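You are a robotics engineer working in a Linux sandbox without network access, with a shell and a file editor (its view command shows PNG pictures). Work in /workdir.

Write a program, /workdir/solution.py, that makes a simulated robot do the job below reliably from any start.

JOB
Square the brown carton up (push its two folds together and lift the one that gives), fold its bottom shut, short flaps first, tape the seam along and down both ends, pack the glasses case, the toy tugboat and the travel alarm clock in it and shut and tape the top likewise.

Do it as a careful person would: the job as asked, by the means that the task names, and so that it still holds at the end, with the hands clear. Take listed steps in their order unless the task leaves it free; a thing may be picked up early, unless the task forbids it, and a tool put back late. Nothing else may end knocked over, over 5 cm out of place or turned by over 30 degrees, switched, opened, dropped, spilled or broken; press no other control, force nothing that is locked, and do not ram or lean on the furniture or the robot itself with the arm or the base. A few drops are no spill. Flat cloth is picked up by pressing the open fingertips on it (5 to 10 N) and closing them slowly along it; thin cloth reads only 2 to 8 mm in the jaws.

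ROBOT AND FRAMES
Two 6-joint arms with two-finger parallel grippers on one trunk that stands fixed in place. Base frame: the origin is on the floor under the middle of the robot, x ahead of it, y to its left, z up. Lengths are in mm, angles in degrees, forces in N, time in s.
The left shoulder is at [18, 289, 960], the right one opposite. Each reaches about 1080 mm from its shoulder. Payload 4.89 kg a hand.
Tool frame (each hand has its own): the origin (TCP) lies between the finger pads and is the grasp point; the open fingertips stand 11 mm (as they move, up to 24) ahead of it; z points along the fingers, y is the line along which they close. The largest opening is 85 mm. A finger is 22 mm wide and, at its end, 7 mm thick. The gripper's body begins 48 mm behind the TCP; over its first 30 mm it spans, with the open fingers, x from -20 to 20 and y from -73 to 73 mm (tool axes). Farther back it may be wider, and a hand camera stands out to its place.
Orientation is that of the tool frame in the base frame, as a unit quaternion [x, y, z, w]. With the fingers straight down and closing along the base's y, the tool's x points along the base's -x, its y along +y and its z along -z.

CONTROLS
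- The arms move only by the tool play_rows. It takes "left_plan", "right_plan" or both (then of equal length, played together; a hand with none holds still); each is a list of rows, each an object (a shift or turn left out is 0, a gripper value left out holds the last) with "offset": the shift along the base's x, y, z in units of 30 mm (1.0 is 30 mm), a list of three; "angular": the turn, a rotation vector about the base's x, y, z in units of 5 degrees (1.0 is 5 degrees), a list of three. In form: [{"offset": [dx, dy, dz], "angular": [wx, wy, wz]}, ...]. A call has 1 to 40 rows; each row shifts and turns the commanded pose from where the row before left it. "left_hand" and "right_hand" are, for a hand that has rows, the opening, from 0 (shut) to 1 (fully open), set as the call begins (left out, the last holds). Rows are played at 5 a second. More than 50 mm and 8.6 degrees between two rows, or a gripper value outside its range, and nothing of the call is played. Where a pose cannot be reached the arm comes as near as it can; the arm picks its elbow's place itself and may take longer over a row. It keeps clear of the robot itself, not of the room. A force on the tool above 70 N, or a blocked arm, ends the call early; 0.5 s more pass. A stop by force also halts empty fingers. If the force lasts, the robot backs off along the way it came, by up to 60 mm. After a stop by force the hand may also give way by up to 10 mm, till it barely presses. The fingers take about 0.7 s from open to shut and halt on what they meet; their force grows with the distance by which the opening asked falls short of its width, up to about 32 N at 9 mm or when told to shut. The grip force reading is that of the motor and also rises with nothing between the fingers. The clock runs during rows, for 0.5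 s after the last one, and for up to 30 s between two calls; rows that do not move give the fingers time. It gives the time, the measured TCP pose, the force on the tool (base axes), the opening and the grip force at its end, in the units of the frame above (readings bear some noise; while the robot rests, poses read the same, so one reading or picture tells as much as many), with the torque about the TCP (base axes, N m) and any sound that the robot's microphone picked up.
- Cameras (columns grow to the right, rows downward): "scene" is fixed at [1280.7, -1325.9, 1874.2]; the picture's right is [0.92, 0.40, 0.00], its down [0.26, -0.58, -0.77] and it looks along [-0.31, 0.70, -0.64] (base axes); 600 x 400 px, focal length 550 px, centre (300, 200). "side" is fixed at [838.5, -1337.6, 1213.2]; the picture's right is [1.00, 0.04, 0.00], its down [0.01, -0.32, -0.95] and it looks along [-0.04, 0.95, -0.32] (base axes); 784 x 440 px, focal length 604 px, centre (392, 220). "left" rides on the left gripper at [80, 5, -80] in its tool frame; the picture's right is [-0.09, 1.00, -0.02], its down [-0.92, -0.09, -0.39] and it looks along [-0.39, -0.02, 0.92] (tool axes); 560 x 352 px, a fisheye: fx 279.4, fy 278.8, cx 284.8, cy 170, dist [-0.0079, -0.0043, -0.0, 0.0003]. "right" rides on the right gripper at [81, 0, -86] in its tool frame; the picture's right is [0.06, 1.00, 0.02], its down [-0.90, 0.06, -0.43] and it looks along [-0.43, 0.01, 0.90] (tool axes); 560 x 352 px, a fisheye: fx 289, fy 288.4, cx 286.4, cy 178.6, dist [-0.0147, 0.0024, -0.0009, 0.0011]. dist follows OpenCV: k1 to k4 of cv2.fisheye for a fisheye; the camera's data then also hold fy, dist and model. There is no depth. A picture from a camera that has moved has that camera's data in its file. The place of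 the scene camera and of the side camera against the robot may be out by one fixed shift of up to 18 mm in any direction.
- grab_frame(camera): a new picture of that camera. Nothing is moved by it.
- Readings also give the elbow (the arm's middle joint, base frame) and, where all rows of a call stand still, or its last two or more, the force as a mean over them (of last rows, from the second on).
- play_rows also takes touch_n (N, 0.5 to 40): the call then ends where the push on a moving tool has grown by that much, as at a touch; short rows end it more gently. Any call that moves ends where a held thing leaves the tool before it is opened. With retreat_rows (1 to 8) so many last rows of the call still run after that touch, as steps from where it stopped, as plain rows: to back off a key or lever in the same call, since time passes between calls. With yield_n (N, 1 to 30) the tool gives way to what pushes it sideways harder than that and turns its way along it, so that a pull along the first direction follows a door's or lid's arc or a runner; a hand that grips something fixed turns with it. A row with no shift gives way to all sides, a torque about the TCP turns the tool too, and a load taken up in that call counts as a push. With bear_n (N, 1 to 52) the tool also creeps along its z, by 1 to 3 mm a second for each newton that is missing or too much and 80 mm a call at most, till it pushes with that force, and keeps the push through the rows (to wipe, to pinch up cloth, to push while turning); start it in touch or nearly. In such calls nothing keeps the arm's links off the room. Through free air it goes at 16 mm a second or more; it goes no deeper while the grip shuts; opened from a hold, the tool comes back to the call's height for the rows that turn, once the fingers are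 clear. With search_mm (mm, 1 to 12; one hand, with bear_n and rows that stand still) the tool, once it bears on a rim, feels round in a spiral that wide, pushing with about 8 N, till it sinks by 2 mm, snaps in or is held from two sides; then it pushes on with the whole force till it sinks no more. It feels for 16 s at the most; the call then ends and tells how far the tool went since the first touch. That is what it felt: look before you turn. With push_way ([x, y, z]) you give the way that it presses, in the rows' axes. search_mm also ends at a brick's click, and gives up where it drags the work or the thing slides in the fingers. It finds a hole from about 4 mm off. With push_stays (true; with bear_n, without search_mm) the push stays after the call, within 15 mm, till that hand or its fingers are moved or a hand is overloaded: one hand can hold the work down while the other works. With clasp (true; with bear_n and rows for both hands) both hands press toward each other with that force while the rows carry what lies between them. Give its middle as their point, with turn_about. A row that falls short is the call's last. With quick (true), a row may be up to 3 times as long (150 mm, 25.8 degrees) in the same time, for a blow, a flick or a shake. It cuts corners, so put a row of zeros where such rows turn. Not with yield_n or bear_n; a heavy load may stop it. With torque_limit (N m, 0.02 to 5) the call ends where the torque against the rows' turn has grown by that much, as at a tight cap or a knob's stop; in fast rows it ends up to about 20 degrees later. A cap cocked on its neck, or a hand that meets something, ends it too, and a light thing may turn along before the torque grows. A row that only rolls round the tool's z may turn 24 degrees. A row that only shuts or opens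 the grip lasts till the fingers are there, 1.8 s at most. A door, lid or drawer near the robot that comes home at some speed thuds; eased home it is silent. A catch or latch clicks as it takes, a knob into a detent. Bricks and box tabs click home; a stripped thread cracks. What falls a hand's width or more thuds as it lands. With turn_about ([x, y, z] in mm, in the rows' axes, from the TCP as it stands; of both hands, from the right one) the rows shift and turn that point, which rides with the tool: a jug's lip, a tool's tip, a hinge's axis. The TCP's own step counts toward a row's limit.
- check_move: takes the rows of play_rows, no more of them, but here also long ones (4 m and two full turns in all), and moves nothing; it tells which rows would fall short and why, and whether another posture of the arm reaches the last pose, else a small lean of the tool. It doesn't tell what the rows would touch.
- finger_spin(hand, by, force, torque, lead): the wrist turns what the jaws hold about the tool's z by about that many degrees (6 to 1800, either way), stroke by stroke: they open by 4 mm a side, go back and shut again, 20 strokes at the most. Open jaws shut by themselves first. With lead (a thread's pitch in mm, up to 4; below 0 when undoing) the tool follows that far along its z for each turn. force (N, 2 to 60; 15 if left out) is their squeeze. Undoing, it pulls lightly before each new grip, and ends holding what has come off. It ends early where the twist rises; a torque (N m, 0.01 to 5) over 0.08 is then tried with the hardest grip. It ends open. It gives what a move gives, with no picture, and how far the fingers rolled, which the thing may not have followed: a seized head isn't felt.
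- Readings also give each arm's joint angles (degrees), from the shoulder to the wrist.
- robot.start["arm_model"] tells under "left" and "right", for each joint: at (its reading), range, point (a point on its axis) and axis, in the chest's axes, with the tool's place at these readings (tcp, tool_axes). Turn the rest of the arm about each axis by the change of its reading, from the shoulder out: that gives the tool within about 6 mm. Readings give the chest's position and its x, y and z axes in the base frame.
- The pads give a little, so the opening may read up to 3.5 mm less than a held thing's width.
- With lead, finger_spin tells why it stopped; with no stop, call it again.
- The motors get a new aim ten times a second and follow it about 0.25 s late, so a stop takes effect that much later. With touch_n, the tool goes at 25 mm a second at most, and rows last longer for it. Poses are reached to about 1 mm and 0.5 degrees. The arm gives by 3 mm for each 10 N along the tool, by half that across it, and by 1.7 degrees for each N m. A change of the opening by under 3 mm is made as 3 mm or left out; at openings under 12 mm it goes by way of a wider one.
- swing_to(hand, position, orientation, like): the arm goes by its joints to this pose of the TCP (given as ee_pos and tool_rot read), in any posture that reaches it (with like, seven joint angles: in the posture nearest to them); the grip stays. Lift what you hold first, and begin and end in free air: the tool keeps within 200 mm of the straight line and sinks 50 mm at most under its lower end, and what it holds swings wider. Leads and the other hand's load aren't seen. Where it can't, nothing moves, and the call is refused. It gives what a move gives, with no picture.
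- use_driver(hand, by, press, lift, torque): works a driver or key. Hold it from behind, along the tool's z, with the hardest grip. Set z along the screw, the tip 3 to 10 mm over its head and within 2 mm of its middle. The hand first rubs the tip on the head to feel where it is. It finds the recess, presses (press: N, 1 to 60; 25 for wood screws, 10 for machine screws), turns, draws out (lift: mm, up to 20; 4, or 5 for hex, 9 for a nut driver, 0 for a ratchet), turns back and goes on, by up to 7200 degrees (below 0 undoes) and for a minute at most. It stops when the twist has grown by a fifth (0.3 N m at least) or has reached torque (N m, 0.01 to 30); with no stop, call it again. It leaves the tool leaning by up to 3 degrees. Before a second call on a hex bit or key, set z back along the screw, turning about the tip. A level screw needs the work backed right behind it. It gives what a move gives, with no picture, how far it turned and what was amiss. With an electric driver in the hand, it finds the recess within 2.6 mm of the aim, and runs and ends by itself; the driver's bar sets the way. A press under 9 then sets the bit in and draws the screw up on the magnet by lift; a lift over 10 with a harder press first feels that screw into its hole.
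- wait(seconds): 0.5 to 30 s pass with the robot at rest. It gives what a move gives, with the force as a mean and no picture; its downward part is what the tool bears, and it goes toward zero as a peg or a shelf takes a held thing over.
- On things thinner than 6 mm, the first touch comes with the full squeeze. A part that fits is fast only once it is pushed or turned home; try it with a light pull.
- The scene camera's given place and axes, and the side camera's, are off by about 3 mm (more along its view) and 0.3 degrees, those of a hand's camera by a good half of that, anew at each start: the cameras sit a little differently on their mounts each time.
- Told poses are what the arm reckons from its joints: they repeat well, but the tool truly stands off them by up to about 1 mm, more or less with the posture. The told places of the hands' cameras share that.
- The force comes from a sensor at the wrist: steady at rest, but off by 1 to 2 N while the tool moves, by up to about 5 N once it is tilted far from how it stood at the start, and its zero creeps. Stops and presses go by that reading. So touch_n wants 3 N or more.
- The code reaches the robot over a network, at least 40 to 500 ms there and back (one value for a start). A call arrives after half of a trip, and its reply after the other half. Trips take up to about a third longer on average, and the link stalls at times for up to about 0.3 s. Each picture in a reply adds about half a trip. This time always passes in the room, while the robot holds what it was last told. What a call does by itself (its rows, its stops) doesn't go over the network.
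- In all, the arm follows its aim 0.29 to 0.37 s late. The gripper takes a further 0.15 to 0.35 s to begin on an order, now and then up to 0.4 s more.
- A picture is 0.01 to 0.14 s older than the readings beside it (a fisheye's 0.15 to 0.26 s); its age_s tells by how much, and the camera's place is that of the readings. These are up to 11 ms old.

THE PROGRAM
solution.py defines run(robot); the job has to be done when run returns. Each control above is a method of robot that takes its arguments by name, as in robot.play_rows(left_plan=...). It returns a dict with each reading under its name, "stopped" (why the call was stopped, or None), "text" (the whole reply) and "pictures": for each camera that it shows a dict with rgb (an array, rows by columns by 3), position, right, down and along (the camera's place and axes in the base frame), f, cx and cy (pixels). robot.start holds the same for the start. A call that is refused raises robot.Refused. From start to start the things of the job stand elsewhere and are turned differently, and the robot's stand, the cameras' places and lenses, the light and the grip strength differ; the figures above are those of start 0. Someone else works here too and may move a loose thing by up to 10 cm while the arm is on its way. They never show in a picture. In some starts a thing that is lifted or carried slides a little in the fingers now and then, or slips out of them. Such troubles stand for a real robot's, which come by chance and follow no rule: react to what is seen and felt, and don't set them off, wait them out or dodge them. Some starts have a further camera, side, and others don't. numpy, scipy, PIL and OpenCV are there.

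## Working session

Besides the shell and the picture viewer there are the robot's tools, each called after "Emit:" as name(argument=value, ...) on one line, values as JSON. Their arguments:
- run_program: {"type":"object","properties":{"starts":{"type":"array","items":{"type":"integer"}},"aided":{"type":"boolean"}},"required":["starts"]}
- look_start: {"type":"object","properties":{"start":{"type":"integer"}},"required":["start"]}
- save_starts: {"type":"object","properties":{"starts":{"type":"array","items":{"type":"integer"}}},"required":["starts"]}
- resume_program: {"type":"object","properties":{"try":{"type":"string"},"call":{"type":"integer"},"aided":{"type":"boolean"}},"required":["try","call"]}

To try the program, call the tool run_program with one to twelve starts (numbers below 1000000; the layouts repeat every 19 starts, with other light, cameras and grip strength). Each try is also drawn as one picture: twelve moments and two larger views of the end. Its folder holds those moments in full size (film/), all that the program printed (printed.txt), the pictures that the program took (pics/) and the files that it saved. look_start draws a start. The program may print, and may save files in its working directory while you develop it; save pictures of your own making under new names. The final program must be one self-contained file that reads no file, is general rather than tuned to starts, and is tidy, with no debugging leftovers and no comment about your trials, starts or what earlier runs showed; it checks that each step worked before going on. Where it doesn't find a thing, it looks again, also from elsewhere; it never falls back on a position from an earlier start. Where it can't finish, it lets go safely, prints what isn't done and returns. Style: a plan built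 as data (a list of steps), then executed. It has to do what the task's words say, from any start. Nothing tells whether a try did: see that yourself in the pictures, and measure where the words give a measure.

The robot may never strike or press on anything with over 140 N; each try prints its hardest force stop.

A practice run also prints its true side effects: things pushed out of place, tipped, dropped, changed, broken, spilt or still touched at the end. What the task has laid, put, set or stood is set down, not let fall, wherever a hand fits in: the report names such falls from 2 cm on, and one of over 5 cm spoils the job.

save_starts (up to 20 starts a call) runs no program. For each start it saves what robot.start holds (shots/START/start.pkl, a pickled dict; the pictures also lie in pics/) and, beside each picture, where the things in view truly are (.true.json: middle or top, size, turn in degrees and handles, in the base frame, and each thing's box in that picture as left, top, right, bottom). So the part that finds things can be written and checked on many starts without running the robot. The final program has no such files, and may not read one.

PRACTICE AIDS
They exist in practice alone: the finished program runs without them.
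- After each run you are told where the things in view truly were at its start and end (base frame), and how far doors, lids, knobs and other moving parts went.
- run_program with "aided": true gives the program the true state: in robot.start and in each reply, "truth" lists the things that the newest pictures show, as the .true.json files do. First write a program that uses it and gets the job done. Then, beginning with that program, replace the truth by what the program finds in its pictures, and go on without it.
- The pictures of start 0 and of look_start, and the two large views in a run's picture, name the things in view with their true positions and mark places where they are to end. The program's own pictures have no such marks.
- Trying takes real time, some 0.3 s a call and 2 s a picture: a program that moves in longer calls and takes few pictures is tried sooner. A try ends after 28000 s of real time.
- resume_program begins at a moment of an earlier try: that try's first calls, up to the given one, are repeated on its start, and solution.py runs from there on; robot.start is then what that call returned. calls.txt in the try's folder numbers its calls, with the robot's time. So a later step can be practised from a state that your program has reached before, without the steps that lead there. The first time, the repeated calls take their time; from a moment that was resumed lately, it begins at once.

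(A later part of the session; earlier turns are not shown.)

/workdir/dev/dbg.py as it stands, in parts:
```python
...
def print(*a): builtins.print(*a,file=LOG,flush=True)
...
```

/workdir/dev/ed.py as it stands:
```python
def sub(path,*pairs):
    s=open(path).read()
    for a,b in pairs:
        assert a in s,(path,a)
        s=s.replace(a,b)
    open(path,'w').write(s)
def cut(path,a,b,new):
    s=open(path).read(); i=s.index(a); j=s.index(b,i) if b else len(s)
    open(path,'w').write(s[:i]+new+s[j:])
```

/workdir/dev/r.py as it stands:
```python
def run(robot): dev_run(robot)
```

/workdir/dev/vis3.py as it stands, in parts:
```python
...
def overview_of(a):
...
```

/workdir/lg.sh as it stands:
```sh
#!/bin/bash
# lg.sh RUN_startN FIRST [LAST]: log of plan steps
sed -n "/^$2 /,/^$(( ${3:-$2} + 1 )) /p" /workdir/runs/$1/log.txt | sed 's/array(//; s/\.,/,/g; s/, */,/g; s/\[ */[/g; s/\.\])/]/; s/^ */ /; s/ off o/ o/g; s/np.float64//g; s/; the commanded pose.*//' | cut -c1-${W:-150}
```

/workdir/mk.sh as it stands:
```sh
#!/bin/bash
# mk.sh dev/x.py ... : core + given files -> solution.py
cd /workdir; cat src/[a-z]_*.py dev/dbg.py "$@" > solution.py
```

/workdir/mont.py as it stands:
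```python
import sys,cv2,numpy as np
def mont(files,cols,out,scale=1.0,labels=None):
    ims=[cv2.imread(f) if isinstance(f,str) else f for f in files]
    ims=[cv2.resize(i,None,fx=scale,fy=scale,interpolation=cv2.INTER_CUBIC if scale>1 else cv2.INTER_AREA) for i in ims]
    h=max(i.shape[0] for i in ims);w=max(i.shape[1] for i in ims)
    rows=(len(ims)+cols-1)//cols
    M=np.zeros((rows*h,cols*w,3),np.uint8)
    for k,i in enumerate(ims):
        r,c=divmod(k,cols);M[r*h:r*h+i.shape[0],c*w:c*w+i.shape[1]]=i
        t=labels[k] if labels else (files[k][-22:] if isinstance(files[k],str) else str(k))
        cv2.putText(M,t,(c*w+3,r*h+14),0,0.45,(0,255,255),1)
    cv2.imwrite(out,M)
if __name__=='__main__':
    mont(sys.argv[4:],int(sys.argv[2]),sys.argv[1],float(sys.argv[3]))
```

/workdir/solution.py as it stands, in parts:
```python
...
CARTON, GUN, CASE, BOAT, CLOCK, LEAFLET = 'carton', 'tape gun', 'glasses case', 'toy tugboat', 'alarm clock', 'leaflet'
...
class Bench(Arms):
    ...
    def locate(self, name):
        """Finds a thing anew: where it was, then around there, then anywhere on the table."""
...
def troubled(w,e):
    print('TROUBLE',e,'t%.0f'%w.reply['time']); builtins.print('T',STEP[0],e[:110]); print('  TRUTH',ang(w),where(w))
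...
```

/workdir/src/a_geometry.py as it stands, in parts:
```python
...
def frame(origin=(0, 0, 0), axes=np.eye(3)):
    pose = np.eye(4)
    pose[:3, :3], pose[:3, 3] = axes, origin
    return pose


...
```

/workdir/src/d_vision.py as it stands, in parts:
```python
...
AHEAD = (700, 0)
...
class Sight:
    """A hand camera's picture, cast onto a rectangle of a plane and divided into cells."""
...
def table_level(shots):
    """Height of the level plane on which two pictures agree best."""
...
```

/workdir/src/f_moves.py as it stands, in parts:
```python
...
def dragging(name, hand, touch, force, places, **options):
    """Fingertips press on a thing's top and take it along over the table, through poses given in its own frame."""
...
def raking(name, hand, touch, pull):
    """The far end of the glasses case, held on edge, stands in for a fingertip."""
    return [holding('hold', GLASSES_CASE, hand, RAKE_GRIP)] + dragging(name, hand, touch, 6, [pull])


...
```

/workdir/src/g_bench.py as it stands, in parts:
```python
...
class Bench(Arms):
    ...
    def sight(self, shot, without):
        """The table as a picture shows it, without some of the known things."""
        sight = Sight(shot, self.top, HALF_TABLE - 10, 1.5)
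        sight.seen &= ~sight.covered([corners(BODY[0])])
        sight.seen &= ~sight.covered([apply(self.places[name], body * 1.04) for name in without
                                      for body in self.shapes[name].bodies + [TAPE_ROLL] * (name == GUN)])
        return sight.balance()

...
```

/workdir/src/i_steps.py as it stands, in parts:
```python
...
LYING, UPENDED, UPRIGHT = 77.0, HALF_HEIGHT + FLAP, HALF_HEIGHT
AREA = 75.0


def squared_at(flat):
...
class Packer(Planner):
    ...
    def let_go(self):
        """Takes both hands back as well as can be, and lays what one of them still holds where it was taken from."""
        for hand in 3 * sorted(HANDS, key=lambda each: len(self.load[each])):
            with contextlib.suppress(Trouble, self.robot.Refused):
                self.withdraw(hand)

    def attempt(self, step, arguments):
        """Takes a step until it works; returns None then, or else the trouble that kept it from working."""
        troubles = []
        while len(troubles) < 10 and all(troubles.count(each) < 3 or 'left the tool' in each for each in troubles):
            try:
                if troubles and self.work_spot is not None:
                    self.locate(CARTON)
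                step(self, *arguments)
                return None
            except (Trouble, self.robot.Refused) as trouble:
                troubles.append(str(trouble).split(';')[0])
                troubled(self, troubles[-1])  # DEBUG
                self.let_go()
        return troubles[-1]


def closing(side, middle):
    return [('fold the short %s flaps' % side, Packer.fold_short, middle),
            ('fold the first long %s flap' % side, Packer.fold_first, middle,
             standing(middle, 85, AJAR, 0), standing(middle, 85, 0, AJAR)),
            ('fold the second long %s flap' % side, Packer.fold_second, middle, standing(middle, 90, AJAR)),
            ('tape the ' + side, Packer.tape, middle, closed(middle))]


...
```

```bash
cd /workdir; for r in 057_start7 057_start11; do W=100 ./lg.sh $r 4 | grep "locate gun\|draw\|feel\|park" | head -22; done; for s in 10 19; do W=100 ./lg.sh 057_start11 $s | grep "gauge\|take\|locate gun\|park\|draw\|land"; done; grep -h gauge runs/05[0-7]*/log.txt | awk '{printf "%s/%s/%s  ",$2,$3,$4}'; cat > dev/ends.py <<'E'
import sys,glob
from PIL import Image, ImageDraw
fs=[f for a in sys.argv[1:] for f in sorted(glob.glob('/workdir/runs/%s*/film.png'%a))]
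W,H=768,240; im=Image.new('RGB',(2*W,H*((len(fs)+1)//2)))
for i,f in enumerate(fs):
    p=Image.open(f).convert('RGB'); p=p.crop((0,600,1280,1000)).resize((W,H),Image.LANCZOS); ImageDraw.Draw(p).text((3,3),f.split('/')[-2],fill='yellow'); im.paste(p,(W*(i%2),H*(i//2)))
im.save('/tmp/a.png')
E
python3 dev/ends.py 057
```

```text
 locate gun (1225,-458) 99 err 1 1 -1 1.00/3962
 draw tape gun raking right by (-130,2) to 1035
 park glasses case left [811. 116. 717.] 105 0.39
 feel r F[0.6,1.1,6.2] off[0.0,0.0,3.8] o52  t385
 locate gun (1188,-467) 107 err -0 1 -1 0.99/3671
 locate gun (1188,-468) 107 err 0 1 -1 0.99/3970
 draw tape gun fingering right by (-129,-16) to 1001
 feel r F[2.7,4.8,18.3] off[0.0,0.0,-4.4] o0  t454
 locate gun (1070,-481) 107 err 0 1 -1 1.00/3078
 draw tape gun fingering right by (-109,71) to 901
 feel r F[1.0,3.6,17.7] off[0.0,0.0,-14.7] o0  t500
 locate gun (966,-407) 105 err 1 2 -0 1.00/2818
 park tape gun right [936. -341.  717.] 75 1.33
 locate gun (936,-342) 75 err -1 2 -0 0.87/2084
 locate gun (1184,261) 103 err -4 3 -1 0.99/4084
 draw tape gun raking left by (-130,-6) to 1008
 feel l F[0.9,1.8,5.7] off[0.0,0.0,6.5] o52  t379
 locate gun (1168,255) 108 err -3 2 -1 0.75/2381
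 locate gun (1169,255) 107 err -3 3 -0 0.98/4062
 draw tape gun raking left by (-116,-60) to 1019
 feel l F[1.1,1.1,5.9] off[0.0,0.0,1.7] o52  t465
 locate gun (1066,202) 116 err -2 3 -1 1.00/3632
 draw tape gun fingering left by (-125,-35) to 917
 feel l F[2.5,2.9,18.2] off[0.0,0.0,0.9] o0  t513
 locate gun (941,166) 116 err -1 3 -1 1.00/3014
 park tape gun left [907. 159. 718.] 75 0.63
 locate gun (912,158) 77 err -4 2 -1 1.00/2911
 locate gun (914,156) 77 err -3 4 -1 1.00/2872
 take l F[-0.7,0.5,-0.7] o85 g0 | r F[0.3,1.0,-0.3] o22 g44  t824
 gauge -2.4 17.3 q1.00
 land r F[0.5,1.1,4.7] o22  t896
 locate gun (916,156) 76 err -4 1 -0 1.00/2922
 take l F[0.8,0.9,0.3] o85 g0 | r F[0.3,-0.0,0.0] o22 g44  t976
 gauge -3.2 2.3 q0.81
 land r F[-0.4,-0.1,0.8] o22  t1130
 locate gun (920,158) 78 err -2 3 0 1.00/2892
 park tape gun right [908. 129. 718.] 75 0.38
 take l F[-1.2,-0.3,0.2] o85 g0 | r F[-0.1,0.3,0.3] o24 g43  t1612
 land r F[0.8,0.3,2.4] o24  t1626
 locate gun (909,129) 76 err -2 3 0 1.00/2877
 take l F[-0.4,-0.4,-0.1] o85 g0 | r F[0.4,0.3,0.3] o22 g44  t1658
 gauge -2.3 17.0 q1.00
 land r F[-0.5,-0.4,2.2] o22  t1735
 locate gun (910,130) 76 err -5 2 -0 1.00/2924
 take l F[2.0,0.9,0.4] o85 g0 | r F[-0.6,-0.0,0.3] o22 g44  t1816
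 gauge -3.8 20.0 q1.00
 land r F[-1.4,0.1,2.9] o22  t1881
 locate gun (910,130) 76 err -3 2 -0 1.00/2924
 take l F[1.5,1.7,0.3] o85 g0 | r F[-0.1,-0.1,-0.2] o22 g44  t1960
 gauge -5.7 -0.8 q0.80
 land r F[-0.0,-0.3,1.6] o22  t2124
 20 take the hands clear t2142.3
0.2/2.3/q0.92  -0.7/5.2/q1.00  -1.3/8.4/q1.00  -0.8/7.6/q1.00  1.5/-0.4/q0.79  2.0/5.0/q0.81  -2.0/4.7/q0.99  -2.4/0.7/q0.89  -1.5/0.8/q0.72  -1.2/-0.8/q0.70  -2.3/-2.3/q0.74  -0.3/-1.9/q0.74  1.9/-1.7/q0.77  1.0/-1.0/q0.78  -3.2/1.4/q0.90  -1.5/1.5/q0.89  0.1/6.2/q0.83  -0.3/5.5/q0.83  -2.4/17.3/q1.00  -3.2/2.3/q0.81  -2.3/17.0/q1.00  -3.8/20.0/q1.00  -5.7/-0.8/q0.80  -2.0/1.7/q0.85  0.8/6.4/q0.92  -3.7/1.1/q0.76  -1.7/1.3/q0.75  0.4/0.2/q0.94  0.5/0.8/q0.95  
```

View /tmp/a.png

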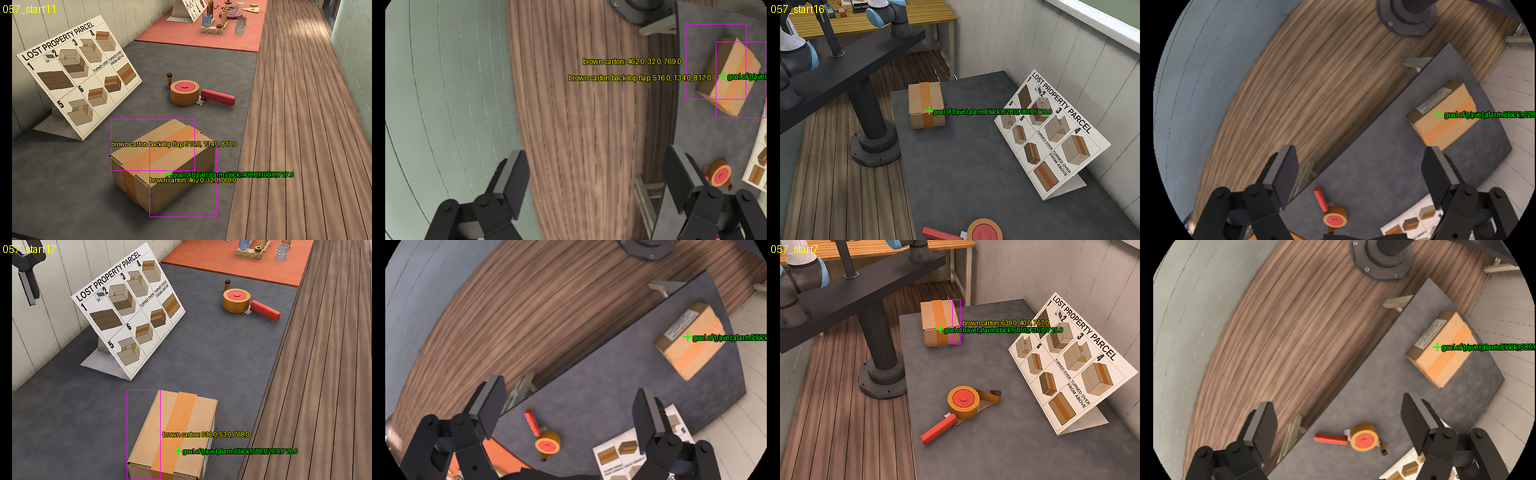

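```bash
cd /workdir && cat > /tmp/e.py <<'E'
exec(open('/workdir/dev/ed.py').read())
sub('src/f_moves.py',("dragging(name, hand, touch, 6, [pull])","dragging(name, hand, touch, 8, [pull])"))
cut('src/i_steps.py',"        troubles = []\n","\n\ndef closing",'''        reason = None
        for _ in range(TRIES):
            try:
                if reason and self.work_spot is not None:
                    self.locate(CARTON)
                step(self, *arguments)
                return None
            except (Trouble, self.robot.Refused) as trouble:
                reason = str(trouble).split(';')[0]
                troubled(self, reason)  # DEBUG
                self.let_go()
        return reason
''')
sub('src/i_steps.py',("AREA = 75.0\n","AREA = 75.0\nTRIES = 8\n"))
E
python3 /tmp/e.py; sed -n '/def attempt/,/^def closing/p' src/i_steps.py; ./mk.sh dev/r.py; python3 -c "exec(open('solution.py').read())"; mkdir -p bak/058; cp src/* bak/058
```

```text
    def attempt(self, step, arguments):
        """Takes a step until it works; returns None then, or else the trouble that kept it from working."""
        reason = None
        for _ in range(TRIES):
            try:
                if reason and self.work_spot is not None:
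                    self.locate(CARTON)
                step(self, *arguments)
                return None
            except (Trouble, self.robot.Refused) as trouble:
                reason = str(trouble).split(';')[0]
                troubled(self, reason)  # DEBUG
                self.let_go()
        return reason


def closing(side, middle):
```

Emit:
run_program(starts=[200,201,202,203,204,205,206,207,208,209,210,211], aided=true)

```text
start 200: the program ran to its end; ended at 315 s after 114 calls; force stops 0; side effects: none; picture: runs/058_start200/film.png
truly, at the start (base frame, mm): brown carton middle [806.0, -244.0, 719.0], turned -24.0 degrees; glasses case middle [734.0, 91.0, 734.0], turned 164.0 degrees; brown carton inside top [789.0, -283.0, 796.0], turned -24.0 degrees; toy tugboat middle [560.0, -31.0, 740.0], turned -27.0 degrees; travel alarm clock middle [640.0, -160.0, 745.0], turned 4.0 degrees; brown carton left bottom flap middle [740.0, -305.0, 726.0], turned to 0.0 degrees (shut 90.0, open 0.0); brown carton front bottom flap middle [771.0, -323.0, 719.0], turned to 0.0 degrees (shut 90.0, open 0.0); brown carton left top flap middle [807.0, -155.0, 726.0], turned to 0.0 degrees (shut 90.0, open 0.0); brown carton left wall middle [774.0, -230.0, 726.0], turned to 2.0 degrees (shut 90.0, open 0.0); brown carton front top flap middle [841.0, -166.0, 719.0], turned to 0.0 degrees (shut 90.0, open 0.0)
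truly, at the end (base frame, mm): brown carton middle [806.0, -244.0, 719.0], turned -24.0 degrees; glasses case middle [734.0, 91.0, 734.0], turned 164.0 degrees; brown carton inside top [789.0, -283.0, 796.0], turned -24.0 degrees; toy tugboat middle [560.0, -31.0, 740.0], turned -27.0 degrees; travel alarm clock middle [640.0, -160.0, 745.0], turned 4.0 degrees
truly, parts that move: brown carton left bottom flap turns from 90 (shut) to 0 (open) degrees: 0 at the start, 0 to 0 on the way, 0 at the end; brown carton front bottom flap turns from 90 (shut) to 0 (open) degrees: 0 at the start, 0 to 0 on the way, 0 at the end; brown carton left top flap turns from 90 (shut) to 0 (open) degrees: 0 at the start, 0 to 0 on the way, 0 at the end; brown carton left wall turns from 90 (shut) to 0 (open) degrees: 2 at the start, 2 to 2 on the way, 2 at the end; brown carton front top flap turns from 90 (shut) to 0 (open) degrees: 0 at the start, 0 to 0 on the way, 0 at the end
T 0 the table is not where it seems to be
T 0 the table is not where it seems to be
T 0 the table is not where it seems to be
T 0 the table is not where it seems to be
T 0 the table is not where it seems to be
T 0 the table is not where it seems to be
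T 0 the table is not where it seems to be
T 0 the table is not where it seems to be
GAVE UP

start 201: the program ran to its end; ended at 1623 s after 570 calls; force stops 0; side effects: none; picture: runs/058_start201/film.png
truly, at the start (base frame, mm): brown carton middle [698.0, 188.0, 721.0], turned -12.0 degrees; glasses case middle [437.0, -26.0, 735.0], turned -9.0 degrees; brown carton inside top [689.0, 147.0, 798.0], turned -12.0 degrees; toy tugboat middle [475.0, 148.0, 741.0], turned 106.0 degrees; travel alarm clock middle [593.0, -22.0, 746.0], turned 133.0 degrees; brown carton left top flap middle [681.0, 276.0, 728.0], turned to 0.0 degrees (shut 90.0, open 0.0); brown carton left wall middle [664.0, 195.0, 728.0], turned to 2.0 degrees (shut 90.0, open 0.0); brown carton front top flap middle [716.0, 272.0, 721.0], turned to 0.0 degrees (shut 90.0, open 0.0); brown carton left bottom flap middle [647.0, 114.0, 728.0], turned to 0.0 degrees (shut 90.0, open 0.0); leaflet middle [785.0, 485.0, 852.0], turned -3.0 degrees; brown carton front bottom flap middle [680.0, 103.0, 721.0], turned to 0.0 degrees (shut 90.0, open 0.0); brown carton back top flap middle [863.0, 241.0, 730.0], turned to 0.0 degrees (shut 90.0, open 0.0); brown carton back bottom flap middle [827.0, 72.0, 730.0], turned to 0.0 degrees (shut 90.0, open 0.0); brown carton back wall middle [845.0, 157.0, 730.0], turned to 178.0 degrees (shut 90.0, open 0.0)
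truly, at the end (base frame, mm): brown carton middle [471.0, 21.0, 769.0], turned 152.0 degrees; glasses case middle [469.0, 66.0, 742.0], turned -30.0 degrees; brown carton inside top [508.0, 88.0, 727.0], turned 152.0 degrees; toy tugboat middle [516.0, 126.0, 747.0], turned 153.0 degrees; travel alarm clock middle [579.0, 48.0, 754.0], turned 60.0 degrees; brown carton back top flap middle [526.0, 123.0, 817.0], turned to 90.3 degrees (shut 90.0, open 0.0)
truly, parts that move: brown carton left top flap turns from 90 (shut) to 0 (open) degrees: 0 at the start, 0 to 122.1 on the way, 90 at the end; brown carton left wall turns from 90 (shut) to 0 (open) degrees: 2 at the start, 2 to 135 on the way, 89.8 at the end; brown carton front top flap turns from 90 (shut) to 0 (open) degrees: 0 at the start, -0.7 to 90.3 on the way, 90.2 at the end; brown carton left bottom flap turns from 90 (shut) to 0 (open) degrees: 0 at the start, 0 to 123 on the way, 89.7 at the end; brown carton front bottom flap turns from 90 (shut) to 0 (open) degrees: 0 at the start, 0 to 90.3 on the way, 90 at the end; brown carton back top flap turns from 90 (shut) to 0 (open) degrees: 0 at the start, 0 to 90.3 on the way, 90.3 at the end; brown carton back bottom flap turns from 90 (shut) to 0 (open) degrees: 0 at the start, 0 to 90.3 on the way, 90 at the end; brown carton back wall turns from 90 (shut) to 0 (open) degrees: 178 at the start, 45 to 178 on the way, 90.2 at the end

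start 202: the program ran to its end; ended at 1506 s after 487 calls; force stops 0; side effects: none; picture: runs/058_start202/film.png
truly, at the start (base frame, mm): brown carton middle [790.0, -383.0, 720.0], turned -73.0 degrees; glasses case middle [725.0, -138.0, 734.0], turned 63.0 degrees; brown carton inside top [750.0, -396.0, 796.0], turned -73.0 degrees; toy tugboat middle [748.0, 46.0, 740.0], turned -45.0 degrees; travel alarm clock middle [617.0, -247.0, 745.0], turned 178.0 degrees; brown carton left bottom flap middle [701.0, -375.0, 726.0], turned to 0.0 degrees (shut 90.0, open 0.0); brown carton front bottom flap middle [708.0, -409.0, 720.0], turned to 0.0 degrees (shut 90.0, open 0.0)
truly, at the end (base frame, mm): brown carton middle [604.0, -26.0, 768.0], turned -35.0 degrees; glasses case middle [513.0, -106.0, 741.0], turned 143.0 degrees; brown carton inside top [560.0, -89.0, 726.0], turned -35.0 degrees; toy tugboat middle [565.0, -52.0, 746.0], turned 147.0 degrees; travel alarm clock middle [628.0, -138.0, 752.0], turned 56.0 degrees
truly, parts that move: brown carton left bottom flap turns from 90 (shut) to 0 (open) degrees: 0 at the start, 0 to 123.5 on the way, 89.7 at the end; brown carton front bottom flap turns from 90 (shut) to 0 (open) degrees: 0 at the start, 0 to 90.3 on the way, 90 at the end; brown carton left wall turns from 90 (shut) to 0 (open) degrees: 2 at the start, 2 to 135 on the way, 89.7 at the end; brown carton left top flap turns from 90 (shut) to 0 (open) degrees: 0 at the start, 0 to 124 on the way, 89.9 at the end; brown carton front top flap turns from 90 (shut) to 0 (open) degrees: 0 at the start, 0 to 90.2 on the way, 90.2 at the end; brown carton back top flap turns from 90 (shut) to 0 (open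) degrees: 0 at the start, 0 to 90.3 on the way, 90.2 at the end; brown carton back wall turns from 90 (shut) to 0 (open) degrees: 178 at the start, 45 to 178 on the way, 90.3 at the end; brown carton back bottom flap turns from 90 (shut) to 0 (open) degrees: 0 at the start, 0 to 90.3 on the way, 90 at the end

start 203: the program ran to its end; ended at 1367 s after 498 calls; force stops 0; side effects: none; picture: runs/058_start203/film.png
truly, at the start (base frame, mm): brown carton middle [509.0, -57.0, 713.0], turned -140.0 degrees; glasses case middle [855.0, 132.0, 728.0], turned -32.0 degrees; brown carton inside top [482.0, -25.0, 790.0], turned -140.0 degrees; toy tugboat middle [699.0, 25.0, 734.0], turned 158.0 degrees; travel alarm clock middle [763.0, -65.0, 739.0], turned -102.0 degrees; leaflet middle [800.0, -356.0, 844.0], turned -137.0 degrees; brown carton front top flap middle [565.0, -123.0, 713.0], turned to 0.0 degrees (shut 90.0, open 0.0); brown carton back top flap middle [450.0, -220.0, 722.0], turned to 0.0 degrees (shut 90.0, open 0.0); brown carton left top flap middle [589.0, -98.0, 720.0], turned to 0.0 degrees (shut 90.0, open 0.0); brown carton back wall middle [395.0, -154.0, 722.0], turned to 178.0 degrees (shut 90.0, open 0.0); brown carton left wall middle [536.0, -35.0, 720.0], turned to 2.0 degrees (shut 90.0, open 0.0); brown carton right wall middle [368.0, -177.0, 716.0], turned to 2.0 degrees (shut 90.0, open 0.0); brown carton left bottom flap middle [483.0, 28.0, 720.0], turned to 0.0 degrees (shut 90.0, open 0.0); brown carton front bottom flap middle [453.0, 9.0, 713.0], turned to 0.0 degrees (shut 90.0, open 0.0); brown carton back bottom flap middle [339.0, -88.0, 722.0], turned to 0.0 degrees (shut 90.0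, open 0.0); brown carton right bottom flap middle [315.0, -114.0, 716.0], turned to -0.0 degrees (shut 90.0, open 0.0)
truly, at the end (base frame, mm): brown carton middle [631.0, -2.0, 762.0], turned -45.0 degrees; glasses case middle [531.0, -66.0, 735.0], turned -47.0 degrees; brown carton inside top [577.0, -57.0, 719.0], turned -45.0 degrees; toy tugboat middle [595.0, -24.0, 739.0], turned -41.0 degrees; travel alarm clock middle [637.0, -119.0, 746.0], turned -135.0 degrees
truly, parts that move: brown carton front top flap turns from 90 (shut) to 0 (open) degrees: 0 at the start, 0 to 90.2 on the way, 90.2 at the end; brown carton back top flap turns from 90 (shut) to 0 (open) degrees: 0 at the start, 0 to 90.3 on the way, 90.2 at the end; brown carton left top flap turns from 90 (shut) to 0 (open) degrees: 0 at the start, -0.1 to 122.4 on the way, 89.9 at the end; brown carton back wall turns from 90 (shut) to 0 (open) degrees: 178 at the start, 45 to 178 on the way, 90.2 at the end; brown carton left wall turns from 90 (shut) to 0 (open) degrees: 2 at the start, 2 to 135 on the way, 89.8 at the end; brown carton right wall turns from 90 (shut) to 0 (open) degrees: 2 at the start, 2 to 135 on the way, 89.8 at the end; brown carton left bottom flap turns from 90 (shut) to 0 (open) degrees: 0 at the start, -0.1 to 124.3 on the way, 89.7 at the end; brown carton front bottom flap turns from 90 (shut) to 0 (open) degrees: 0 at the start, 0 to 90.3 on the way, 90 at the end
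T 13 the glasses case has moved

start 204: the program ran to its end; ended at 1489 s after 511 calls; force stops 0; side effects: none; picture: runs/058_start204/film.png
truly, at the start (base frame, mm): brown carton middle [808.0, -401.0, 720.0], turned -27.0 degrees; glasses case middle [745.0, -108.0, 734.0], turned 168.0 degrees; brown carton inside top [789.0, -439.0, 797.0], turned -27.0 degrees; toy tugboat middle [597.0, -177.0, 740.0], turned 80.0 degrees; travel alarm clock middle [499.0, -120.0, 745.0], turned 47.0 degrees
truly, at the end (base frame, mm): brown carton middle [653.0, -110.0, 768.0], turned -43.0 degrees; glasses case middle [554.0, -176.0, 742.0], turned 134.0 degrees; brown carton inside top [600.0, -166.0, 726.0], turned -43.0 degrees; toy tugboat middle [617.0, -135.0, 746.0], turned 137.0 degrees; travel alarm clock middle [656.0, -222.0, 753.0], turned 45.0 degrees
truly, parts that move: brown carton left top flap turns from 90 (shut) to 0 (open) degrees: 0 at the start, 0 to 122.3 on the way, 89.9 at the end; brown carton front top flap turns from 90 (shut) to 0 (open) degrees: 0 at the start, 0 to 90.3 on the way, 90.3 at the end; brown carton left wall turns from 90 (shut) to 0 (open) degrees: 2 at the start, 2 to 135 on the way, 89.7 at the end; brown carton left bottom flap turns from 90 (shut) to 0 (open) degrees: 0 at the start, 0 to 122.2 on the way, 89.7 at the end; brown carton back top flap turns from 90 (shut) to 0 (open) degrees: 0 at the start, -0.5 to 90.3 on the way, 90.2 at the end; brown carton front bottom flap turns from 90 (shut) to 0 (open) degrees: 0 at the start, -0.1 to 90.3 on the way, 90 at the end; brown carton back wall turns from 90 (shut) to 0 (open) degrees: 178 at the start, 45 to 178 on the way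, 90.3 at the end; brown carton right wall turns from 90 (shut) to 0 (open) degrees: 2 at the start, 2 to 135 on the way, 89.7 at the end
T 2 the glasses case has moved

start 205: the program ran to its end; ended at 732 s after 236 calls; force stops 0; side effects: none; picture: runs/058_start205/film.png
truly, at the start (base frame, mm): brown carton middle [883.0, 82.0, 731.0], turned 119.0 degrees; glasses case middle [603.0, 250.0, 745.0], turned -145.0 degrees; brown carton inside top [919.0, 102.0, 808.0], turned 119.0 degrees; toy tugboat middle [703.0, -50.0, 751.0], turned 24.0 degrees; travel alarm clock middle [614.0, 59.0, 756.0], turned -160.0 degrees; brown carton right top flap middle [721.0, 205.0, 734.0], turned to -0.0 degrees (shut 90.0, open 0.0); leaflet middle [878.0, 473.0, 862.0], turned 1.0 degrees; brown carton right wall middle [794.0, 244.0, 734.0], turned to 2.0 degrees (shut 90.0, open 0.0); brown carton back top flap middle [735.0, 172.0, 740.0], turned to 0.0 degrees (shut 90.0, open 0.0); brown carton back wall middle [811.0, 213.0, 740.0], turned to 178.0 degrees (shut 90.0, open 0.0); brown carton right bottom flap middle [866.0, 284.0, 734.0], turned to -0.0 degrees (shut 90.0, open 0.0); brown carton back bottom flap middle [886.0, 255.0, 740.0], turned to 0.0 degrees (shut 90.0, open 0.0)
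truly, at the end (base frame, mm): brown carton middle [634.0, 142.0, 853.0], turned 145.0 degrees; glasses case middle [499.0, 466.0, 745.0], turned -120.0 degrees; brown carton inside top [590.0, 78.0, 895.0], turned 145.0 degrees; toy tugboat middle [589.0, 439.0, 751.0], turned 75.0 degrees; travel alarm clock middle [1015.0, 276.0, 756.0], turned 121.0 degrees; brown carton front bottom flap middle [619.0, 120.0, 929.0], turned to 42.7 degrees (shut 90.0, open 0.0); brown carton right bottom flap middle [529.0, 120.0, 900.0], turned to 86.2 degrees (shut 90.0, open 0.0); brown carton back bottom flap middle [560.0, 36.0, 930.0], turned to 40.7 degrees (shut 90.0, open 0.0); brown carton right wall middle [498.0, 142.0, 853.0], turned to 89.9 degrees (shut 90.0, open 0.0); brown carton left bottom flap middle [651.0, 37.0, 900.0], turned to 86.3 degrees (shut 90.0, open 0.0)
truly, parts that move: brown carton right top flap turns from 90 (shut) to 0 (open) degrees: -0 at the start, -0.1 to -0 on the way, -0.1 at the end; brown carton right wall turns from 90 (shut) to 0 (open) degrees: 2 at the start, 2 to 135 on the way, 89.9 at the end; brown carton back top flap turns from 90 (shut) to 0 (open) degrees: 0 at the start, -0.3 to 0.6 on the way, 0.3 at the end; brown carton back wall turns from 90 (shut) to 0 (open) degrees: 178 at the start, 45 to 178 on the way, 90.1 at the end; brown carton right bottom flap turns from 90 (shut) to 0 (open) degrees: -0 at the start, -0.1 to 122.7 on the way, 86.2 at the end; brown carton back bottom flap turns from 90 (shut) to 0 (open) degrees: 0 at the start, 0 to 74.6 on the way, 40.7 at the end; brown carton front top flap turns from 90 (shut) to 0 (open) degrees: 0 at the start, -0.1 to 1.7 on the way, 1 at the end; brown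 carton left top flap turns from 90 (shut) to 0 (open) degrees: 0 at the start, -0.1 to 0 on the way, -0.1 at the end
T 10 the tape gun lies out of reach
T 10 the tape gun lies out of reach
T 10 the tape gun lies out of reach
T 10 the tape gun lies out of reach
T 10 the tape gun lies out of reach
T 10 the tape gun lies out of reach
T 10 the tape gun lies out of reach
T 10 the tape gun lies out of reach
GAVE UP

start 206: the program ran to its end; ended at 1537 s after 512 calls; force stops 0; side effects: none; picture: runs/058_start206/film.png
truly, at the start (base frame, mm): brown carton middle [850.0, -231.0, 720.0], turned -50.0 degrees; glasses case middle [557.0, -55.0, 734.0], turned -6.0 degrees; brown carton inside top [817.0, -258.0, 797.0], turned -50.0 degrees; toy tugboat middle [716.0, 57.0, 740.0], turned 29.0 degrees; travel alarm clock middle [824.0, -58.0, 745.0], turned -33.0 degrees; brown carton left bottom flap middle [764.0, -257.0, 727.0], turned to 0.0 degrees (shut 90.0, open 0.0); brown carton front bottom flap middle [783.0, -286.0, 720.0], turned to 0.0 degrees (shut 90.0, open 0.0); brown carton back bottom flap middle [879.0, -402.0, 729.0], turned to 0.0 degrees (shut 90.0, open 0.0); brown carton left wall middle [827.0, -204.0, 727.0], turned to 2.0 degrees (shut 90.0, open 0.0); brown carton right bottom flap middle [904.0, -426.0, 723.0], turned to -0.0 degrees (shut 90.0, open 0.0); brown carton back wall middle [945.0, -347.0, 729.0], turned to 178.0 degrees (shut 90.0, open 0.0)
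truly, at the end (base frame, mm): brown carton middle [669.0, -15.0, 768.0], turned -50.0 degrees; glasses case middle [563.0, -69.0, 742.0], turned -52.0 degrees; toy tugboat middle [627.0, -31.0, 746.0], turned -47.0 degrees; travel alarm clock middle [663.0, -127.0, 753.0], turned -140.0 degrees
truly, parts that move: brown carton left bottom flap turns from 90 (shut) to 0 (open) degrees: 0 at the start, -0.1 to 122.8 on the way, 89.7 at the end; brown carton front bottom flap turns from 90 (shut) to 0 (open) degrees: 0 at the start, 0 to 90.3 on the way, 90 at the end; brown carton back bottom flap turns from 90 (shut) to 0 (open) degrees: 0 at the start, 0 to 90.3 on the way, 90 at the end; brown carton left wall turns from 90 (shut) to 0 (open) degrees: 2 at the start, 2 to 135 on the way, 89.8 at the end; brown carton right bottom flap turns from 90 (shut) to 0 (open) degrees: -0 at the start, -0.1 to 122.5 on the way, 89.7 at the end; brown carton back wall turns from 90 (shut) to 0 (open) degrees: 178 at the start, 45 to 178 on the way, 90.2 at the end; brown carton left top flap turns from 90 (shut) to 0 (open) degrees: 0 at the start, -0.1 to 122.3 on the way, 89.9 at the end; brown carton front top flap turns from 90 (shut) to 0 (open) degrees: 0 at the start, 0 to 90.3 on the way, 90.2 at the end

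start 207: the program ran to its end; ended at 1477 s after 489 calls; force stops 0; side effects: none; picture: runs/058_start207/film.png
truly, at the start (base frame, mm): brown carton middle [760.0, -193.0, 720.0], turned -21.0 degrees; glasses case middle [803.0, 134.0, 734.0], turned 161.0 degrees; brown carton inside top [745.0, -232.0, 797.0], turned -21.0 degrees; toy tugboat middle [617.0, 20.0, 740.0], turned -103.0 degrees; travel alarm clock middle [561.0, -97.0, 745.0], turned 88.0 degrees; brown carton left bottom flap middle [697.0, -257.0, 726.0], turned to 0.0 degrees (shut 90.0, open 0.0); brown carton front bottom flap middle [729.0, -274.0, 720.0], turned to 0.0 degrees (shut 90.0, open 0.0); brown carton left wall middle [727.0, -180.0, 726.0], turned to 2.0 degrees (shut 90.0, open 0.0); brown carton left top flap middle [757.0, -104.0, 726.0], turned to 0.0 degrees (shut 90.0, open 0.0); brown carton front top flap middle [792.0, -113.0, 720.0], turned to 0.0 degrees (shut 90.0, open 0.0); brown carton back bottom flap middle [868.0, -328.0, 729.0], turned to 0.0 degrees (shut 90.0, open 0.0)
truly, at the end (base frame, mm): brown carton middle [674.0, 16.0, 768.0], turned -44.0 degrees; glasses case middle [573.0, -43.0, 741.0], turned 133.0 degrees; brown carton inside top [621.0, -40.0, 726.0], turned -44.0 degrees; toy tugboat middle [637.0, -2.0, 746.0], turned 138.0 degrees; travel alarm clock middle [682.0, -89.0, 752.0], turned 46.0 degrees
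truly, parts that move: brown carton left bottom flap turns from 90 (shut) to 0 (open) degrees: 0 at the start, -0.1 to 122.6 on the way, 89.7 at the end; brown carton front bottom flap turns from 90 (shut) to 0 (open) degrees: 0 at the start, 0 to 90.3 on the way, 90 at the end; brown carton left wall turns from 90 (shut) to 0 (open) degrees: 2 at the start, 2 to 135 on the way, 89.9 at the end; brown carton left top flap turns from 90 (shut) to 0 (open) degrees: 0 at the start, -0.1 to 123.6 on the way, 89.9 at the end; brown carton front top flap turns from 90 (shut) to 0 (open) degrees: 0 at the start, 0 to 90.3 on the way, 90.3 at the end; brown carton back bottom flap turns from 90 (shut) to 0 (open) degrees: 0 at the start, 0 to 90.3 on the way, 90 at the end; brown carton back top flap turns from 90 (shut) to 0 (open) degrees: 0 at the start, -0.1 to 90.3 on the way, 90.2 at the end; brown carton back wall turns from 90 (shut) to 0 (open) degrees: 178 at the start, 45 to 178 on the way, 90.1 at the end

start 208: the program ran to its end; ended at 1616 s after 548 calls; force stops 0; side effects: none; picture: runs/058_start208/film.png
truly, at the start (base frame, mm): brown carton middle [791.0, -154.0, 723.0], turned 52.0 degrees; glasses case middle [620.0, -51.0, 737.0], turned 33.0 degrees; brown carton inside top [824.0, -180.0, 799.0], turned 52.0 degrees; toy tugboat middle [654.0, 72.0, 743.0], turned -126.0 degrees; travel alarm clock middle [557.0, -4.0, 748.0], turned 92.0 degrees; brown carton left wall middle [769.0, -182.0, 729.0], turned to 2.0 degrees (shut 90.0, open 0.0); brown carton left bottom flap middle [834.0, -233.0, 729.0], turned to 0.0 degrees (shut 90.0, open 0.0); brown carton left top flap middle [704.0, -131.0, 729.0],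 turned to 0.0 degrees (shut 90.0, open 0.0); brown carton front bottom flap middle [859.0, -207.0, 723.0], turned to 0.0 degrees (shut 90.0, open 0.0); brown carton front top flap middle [723.0, -101.0, 723.0], turned to 0.0 degrees (shut 90.0, open 0.0); brown carton back top flap middle [816.0, 17.0, 732.0], turned to 0.0 degrees (shut 90.0, open 0.0)
truly, at the end (base frame, mm): brown carton middle [532.0, -45.0, 771.0], turned 141.0 degrees; glasses case middle [533.0, 1.0, 744.0], turned -43.0 degrees; brown carton inside top [581.0, 15.0, 729.0], turned 141.0 degrees; toy tugboat middle [590.0, 50.0, 749.0], turned -38.0 degrees; travel alarm clock middle [652.0, -38.0, 755.0], turned 50.0 degrees
truly, parts that move: brown carton left wall turns from 90 (shut) to 0 (open) degrees: 2 at the start, 2 to 135 on the way, 89.9 at the end; brown carton left bottom flap turns from 90 (shut) to 0 (open) degrees: 0 at the start, -0.1 to 122.1 on the way, 89.7 at the end; brown carton left top flap turns from 90 (shut) to 0 (open) degrees: 0 at the start, -0.1 to 124.5 on the way, 90 at the end; brown carton front bottom flap turns from 90 (shut) to 0 (open) degrees: 0 at the start, -0.1 to 90.3 on the way, 90 at the end; brown carton front top flap turns from 90 (shut) to 0 (open) degrees: 0 at the start, -0.3 to 90.3 on the way, 90.2 at the end; brown carton back top flap turns from 90 (shut) to 0 (open) degrees: 0 at the start, 0 to 90.3 on the way, 90.3 at the end; brown carton back wall turns from 90 (shut) to 0 (open) degrees: 178 at the start, 45 to 178 on the way, 90.1 at the end; brown carton right bottom flap turns from 90 (shut) to 0 (open) degrees: -0 at the start, -0.1 to 122.2 on the way, 89.7 at the end
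T 15 the alarm clock has moved

start 209: the program ran to its end; ended at 1416 s after 481 calls; force stops 0; side effects: none; picture: runs/058_start209/film.png
truly, at the start (base frame, mm): brown carton middle [750.0, -207.0, 719.0], turned -55.0 degrees; glasses case middle [637.0, 164.0, 733.0], turned 80.0 degrees; brown carton inside top [715.0, -231.0, 796.0], turned -55.0 degrees; toy tugboat middle [767.0, 121.0, 739.0], turned 20.0 degrees; travel alarm clock middle [500.0, -62.0, 744.0], turned -84.0 degrees; brown carton back bottom flap middle [764.0, -380.0, 728.0], turned to 0.0 degrees (shut 90.0, open 0.0); brown carton front bottom flap middle [679.0, -256.0, 719.0], turned to 0.0 degrees (shut 90.0, open 0.0); brown carton right bottom flap middle [788.0, -406.0, 722.0], turned to -0.0 degrees (shut 90.0, open 0.0); brown carton left bottom flap middle [662.0, -225.0, 725.0], turned to 0.0 degrees (shut 90.0, open 0.0); brown carton back wall middle [835.0, -330.0, 728.0], turned to 178.0 degrees (shut 90.0, open 0.0); brown carton right wall middle [855.0, -359.0, 722.0], turned to 2.0 degrees (shut 90.0, open 0.0); brown carton left wall middle [730.0, -178.0, 725.0], turned to 2.0 degrees (shut 90.0, open 0.0); brown carton left top flap middle [798.0, -131.0, 725.0], turned to 0.0 degrees (shut 90.0, open 0.0)
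truly, at the end (base frame, mm): brown carton middle [633.0, 35.0, 767.0], turned -45.0 degrees; glasses case middle [535.0, -32.0, 740.0], turned -47.0 degrees; brown carton inside top [579.0, -19.0, 725.0], turned -45.0 degrees; toy tugboat middle [597.0, 11.0, 746.0], turned 136.0 degrees; travel alarm clock middle [639.0, -77.0, 751.0], turned -135.0 degrees
truly, parts that move: brown carton back bottom flap turns from 90 (shut) to 0 (open) degrees: 0 at the start, 0 to 90.3 on the way, 90 at the end; brown carton front bottom flap turns from 90 (shut) to 0 (open) degrees: 0 at the start, 0 to 90.3 on the way, 90 at the end; brown carton right bottom flap turns from 90 (shut) to 0 (open) degrees: -0 at the start, -0 to 122.8 on the way, 89.7 at the end; brown carton left bottom flap turns from 90 (shut) to 0 (open) degrees: 0 at the start, -0.1 to 122.9 on the way, 89.7 at the end; brown carton back wall turns from 90 (shut) to 0 (open) degrees: 178 at the start, 45 to 178 on the way, 90.3 at the end; brown carton right wall turns from 90 (shut) to 0 (open) degrees: 2 at the start, 2 to 135 on the way, 89.7 at the end; brown carton left wall turns from 90 (shut) to 0 (open) degrees: 2 at the start, 2 to 135 on the way, 89.7 at the end; brown carton left top flap turns from 90 (shut) to 0 (open) degrees: 0 at the start, -0.1 to 122.7 on the way, 89.9 at the end

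start 210: the program ran to its end; ended at 1480 s after 501 calls; force stops 0; side effects: none; picture: runs/058_start210/film.png
truly, at the start (base frame, mm): brown carton middle [782.0, -193.0, 716.0], turned -75.0 degrees; glasses case middle [774.0, 12.0, 731.0], turned -25.0 degrees; brown carton inside top [741.0, -204.0, 793.0], turned -75.0 degrees; toy tugboat middle [642.0, -58.0, 737.0], turned -11.0 degrees; travel alarm clock middle [547.0, -172.0, 742.0], turned 148.0 degrees; brown carton back bottom flap middle [738.0, -360.0, 725.0], turned to 0.0 degrees (shut 90.0, open 0.0); brown carton right bottom flap middle [751.0, -393.0, 719.0], turned to -0.0 degrees (shut 90.0, open 0.0); brown carton back wall middle [821.0, -338.0, 725.0], turned to 178.0 degrees (shut 90.0, open 0.0); brown carton right wall middle [830.0, -372.0, 719.0], turned to 2.0 degrees (shut 90.0, open 0.0); brown carton front bottom flap middle [699.0, -216.0, 716.0], turned to 0.0 degrees (shut 90.0, open 0.0); brown carton left bottom flap middle [693.0, -181.0, 723.0], turned to 0.0 degrees (shut 90.0, open 0.0); brown carton right top flap middle [910.0, -351.0, 719.0], turned to -0.0 degrees (shut 90.0, open 0.0); brown carton back top flap middle [904.0, -316.0, 725.0], turned to 0.0 degrees (shut 90.0, open 0.0); brown carton left wall middle [773.0, -159.0, 723.0], turned to 2.0 degrees (shut 90.0, open 0.0); brown carton left top flap middle [853.0, -138.0, 723.0], turned to 0.0 degrees (shut 90.0, open 0.0); brown carton front top flap middle [865.0, -171.0, 716.0], turned to 0.0 degrees (shut 90.0, open 0.0)
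truly, at the end (base frame, mm): brown carton middle [640.0, 34.0, 765.0], turned -45.0 degrees; glasses case middle [542.0, -31.0, 738.0], turned -47.0 degrees; brown carton inside top [586.0, -21.0, 722.0], turned -45.0 degrees; toy tugboat middle [603.0, 15.0, 742.0], turned 137.0 degrees; travel alarm clock middle [645.0, -78.0, 749.0], turned 46.0 degrees
truly, parts that move: brown carton back bottom flap turns from 90 (shut) to 0 (open) degrees: 0 at the start, 0 to 90.3 on the way, 90 at the end; brown carton right bottom flap turns from 90 (shut) to 0 (open) degrees: -0 at the start, -0.1 to 123.3 on the way, 89.7 at the end; brown carton back wall turns from 90 (shut) to 0 (open) degrees: 178 at the start, 45 to 178 on the way, 90.1 at the end; brown carton right wall turns from 90 (shut) to 0 (open) degrees: 2 at the start, 2 to 135 on the way, 89.9 at the end; brown carton front bottom flap turns from 90 (shut) to 0 (open) degrees: 0 at the start, 0 to 90.3 on the way, 90 at the end; brown carton left bottom flap turns from 90 (shut) to 0 (open) degrees: 0 at the start, 0 to 123.6 on the way, 89.7 at the end; brown carton right top flap turns from 90 (shut) to 0 (open) degrees: -0 at the start, -0 to 122.2 on the way, 89.9 at the end; brown carton back top flap turns from 90 (shut) to 0 (open) degrees: 0 at the start, -0.1 to 90.3 on the way, 90.2 at the end

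start 211: the program ran to its end; ended at 1661 s after 572 calls; force stops 0; side effects: none; picture: runs/058_start211/film.png
truly, at the start (base frame, mm): brown carton middle [727.0, -274.0, 718.0], turned -43.0 degrees; glasses case middle [604.0, 59.0, 732.0], turned -69.0 degrees; brown carton inside top [699.0, -305.0, 795.0], turned -43.0 degrees; toy tugboat middle [489.0, -136.0, 738.0], turned -24.0 degrees; travel alarm clock middle [775.0, -44.0, 743.0], turned -7.0 degrees; brown carton left top flap middle [757.0, -190.0, 725.0], turned to 0.0 degrees (shut 90.0, open 0.0); brown carton left bottom flap middle [645.0, -311.0, 725.0], turned to 0.0 degrees (shut 90.0, open 0.0); brown carton front bottom flap middle [669.0, -338.0, 718.0], turned to 0.0 degrees (shut 90.0, open 0.0); brown carton front top flap middle [786.0, -211.0, 718.0], turned to 0.0 degrees (shut 90.0, open 0.0); brown carton left wall middle [701.0, -251.0, 725.0], turned to 2.0 degrees (shut 90.0, open 0.0)
truly, at the end (base frame, mm): brown carton middle [601.0, -20.0, 766.0], turned -35.0 degrees; glasses case middle [513.0, -100.0, 740.0], turned -37.0 degrees; brown carton inside top [557.0, -83.0, 724.0], turned -35.0 degrees; toy tugboat middle [566.0, -46.0, 744.0], turned 148.0 degrees; travel alarm clock middle [622.0, -128.0, 739.0], turned -124.0 degrees
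truly, parts that move: brown carton left top flap turns from 90 (shut) to 0 (open) degrees: 0 at the start, 0 to 123.6 on the way, 90 at the end; brown carton left bottom flap turns from 90 (shut) to 0 (open) degrees: 0 at the start, -0.1 to 123.6 on the way, 89.7 at the end; brown carton front bottom flap turns from 90 (shut) to 0 (open) degrees: 0 at the start, 0 to 90.3 on the way, 90 at the end; brown carton front top flap turns from 90 (shut) to 0 (open) degrees: 0 at the start, -0.8 to 90.3 on the way, 90.3 at the end; brown carton left wall turns from 90 (shut) to 0 (open) degrees: 2 at the start, 2 to 135 on the way, 89.9 at the end; brown carton back bottom flap turns from 90 (shut) to 0 (open) degrees: 0 at the start, 0 to 90.3 on the way, 90 at the end; brown carton back wall turns from 90 (shut) to 0 (open) degrees: 178 at the start, 45 to 178 on the way, 90.1 at the end; brown carton back top flap turns from 90 (shut) to 0 (open) degrees: 0 at the start, 0 to 90.3 on the way, 90.2 at the end
T 2 stopped in row 6 (left hand): the held thing left the tool
T 15 stopped in row 6 (left hand): the held thing left the tool
T 19 the tape gun sits askew in the hand
```

```bash
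cd /workdir; echo "$(cat tmp/sets.txt) $(cd runs; ls -d 057_* 058_* | tr '\n' ' ')" > tmp/sets.txt; cat > /tmp/t.py <<'E'
exec(open('/workdir/dev/vis3.py').read().split('for a in sys.argv')[0])
def agreement(shots,z):
    sights = [Sight(shot, frame((*AHEAD, z)), (300, 400), 5) for shot in shots]
    one, two = (np.tanh(30 * (cv2.GaussianBlur(sight.colour, (0, 0), 1) - cv2.GaussianBlur(sight.colour, (0, 0), 2)).sum(-1)) for sight in sights)
    both = cv2.erode(np.uint8(sights[0].seen & sights[1].seen), np.ones((9, 9), np.uint8)) > 0
    return (one * two)[both].sum() / math.sqrt((one ** 2)[both].sum() * (two ** 2)[both].sum() + 1e-9), both.sum()
n,shots,z=overview_of('058_start200')
print(table_level(shots[2:]),' '.join('%d:%.2f/%d'%(z,*agreement(shots[2:],z)) for z in range(620,840,15)))
E
python3 /tmp/t.py;  python3 mont.py /tmp/a.png 2 0.8 $(ls runs/058_start200/pics/*.png | grep -v 000_ | head -4)
```

```text
815.0 620:0.05/16008 635:0.01/15819 650:-0.03/15667 665:-0.04/15407 680:-0.04/15153 695:0.06/14861 710:0.06/14471 725:0.07/14142 740:0.02/13780 755:0.12/12936 770:0.04/12309 785:-0.07/11780 800:-0.06/11149 815:0.14/10595 830:-0.07/10133
```

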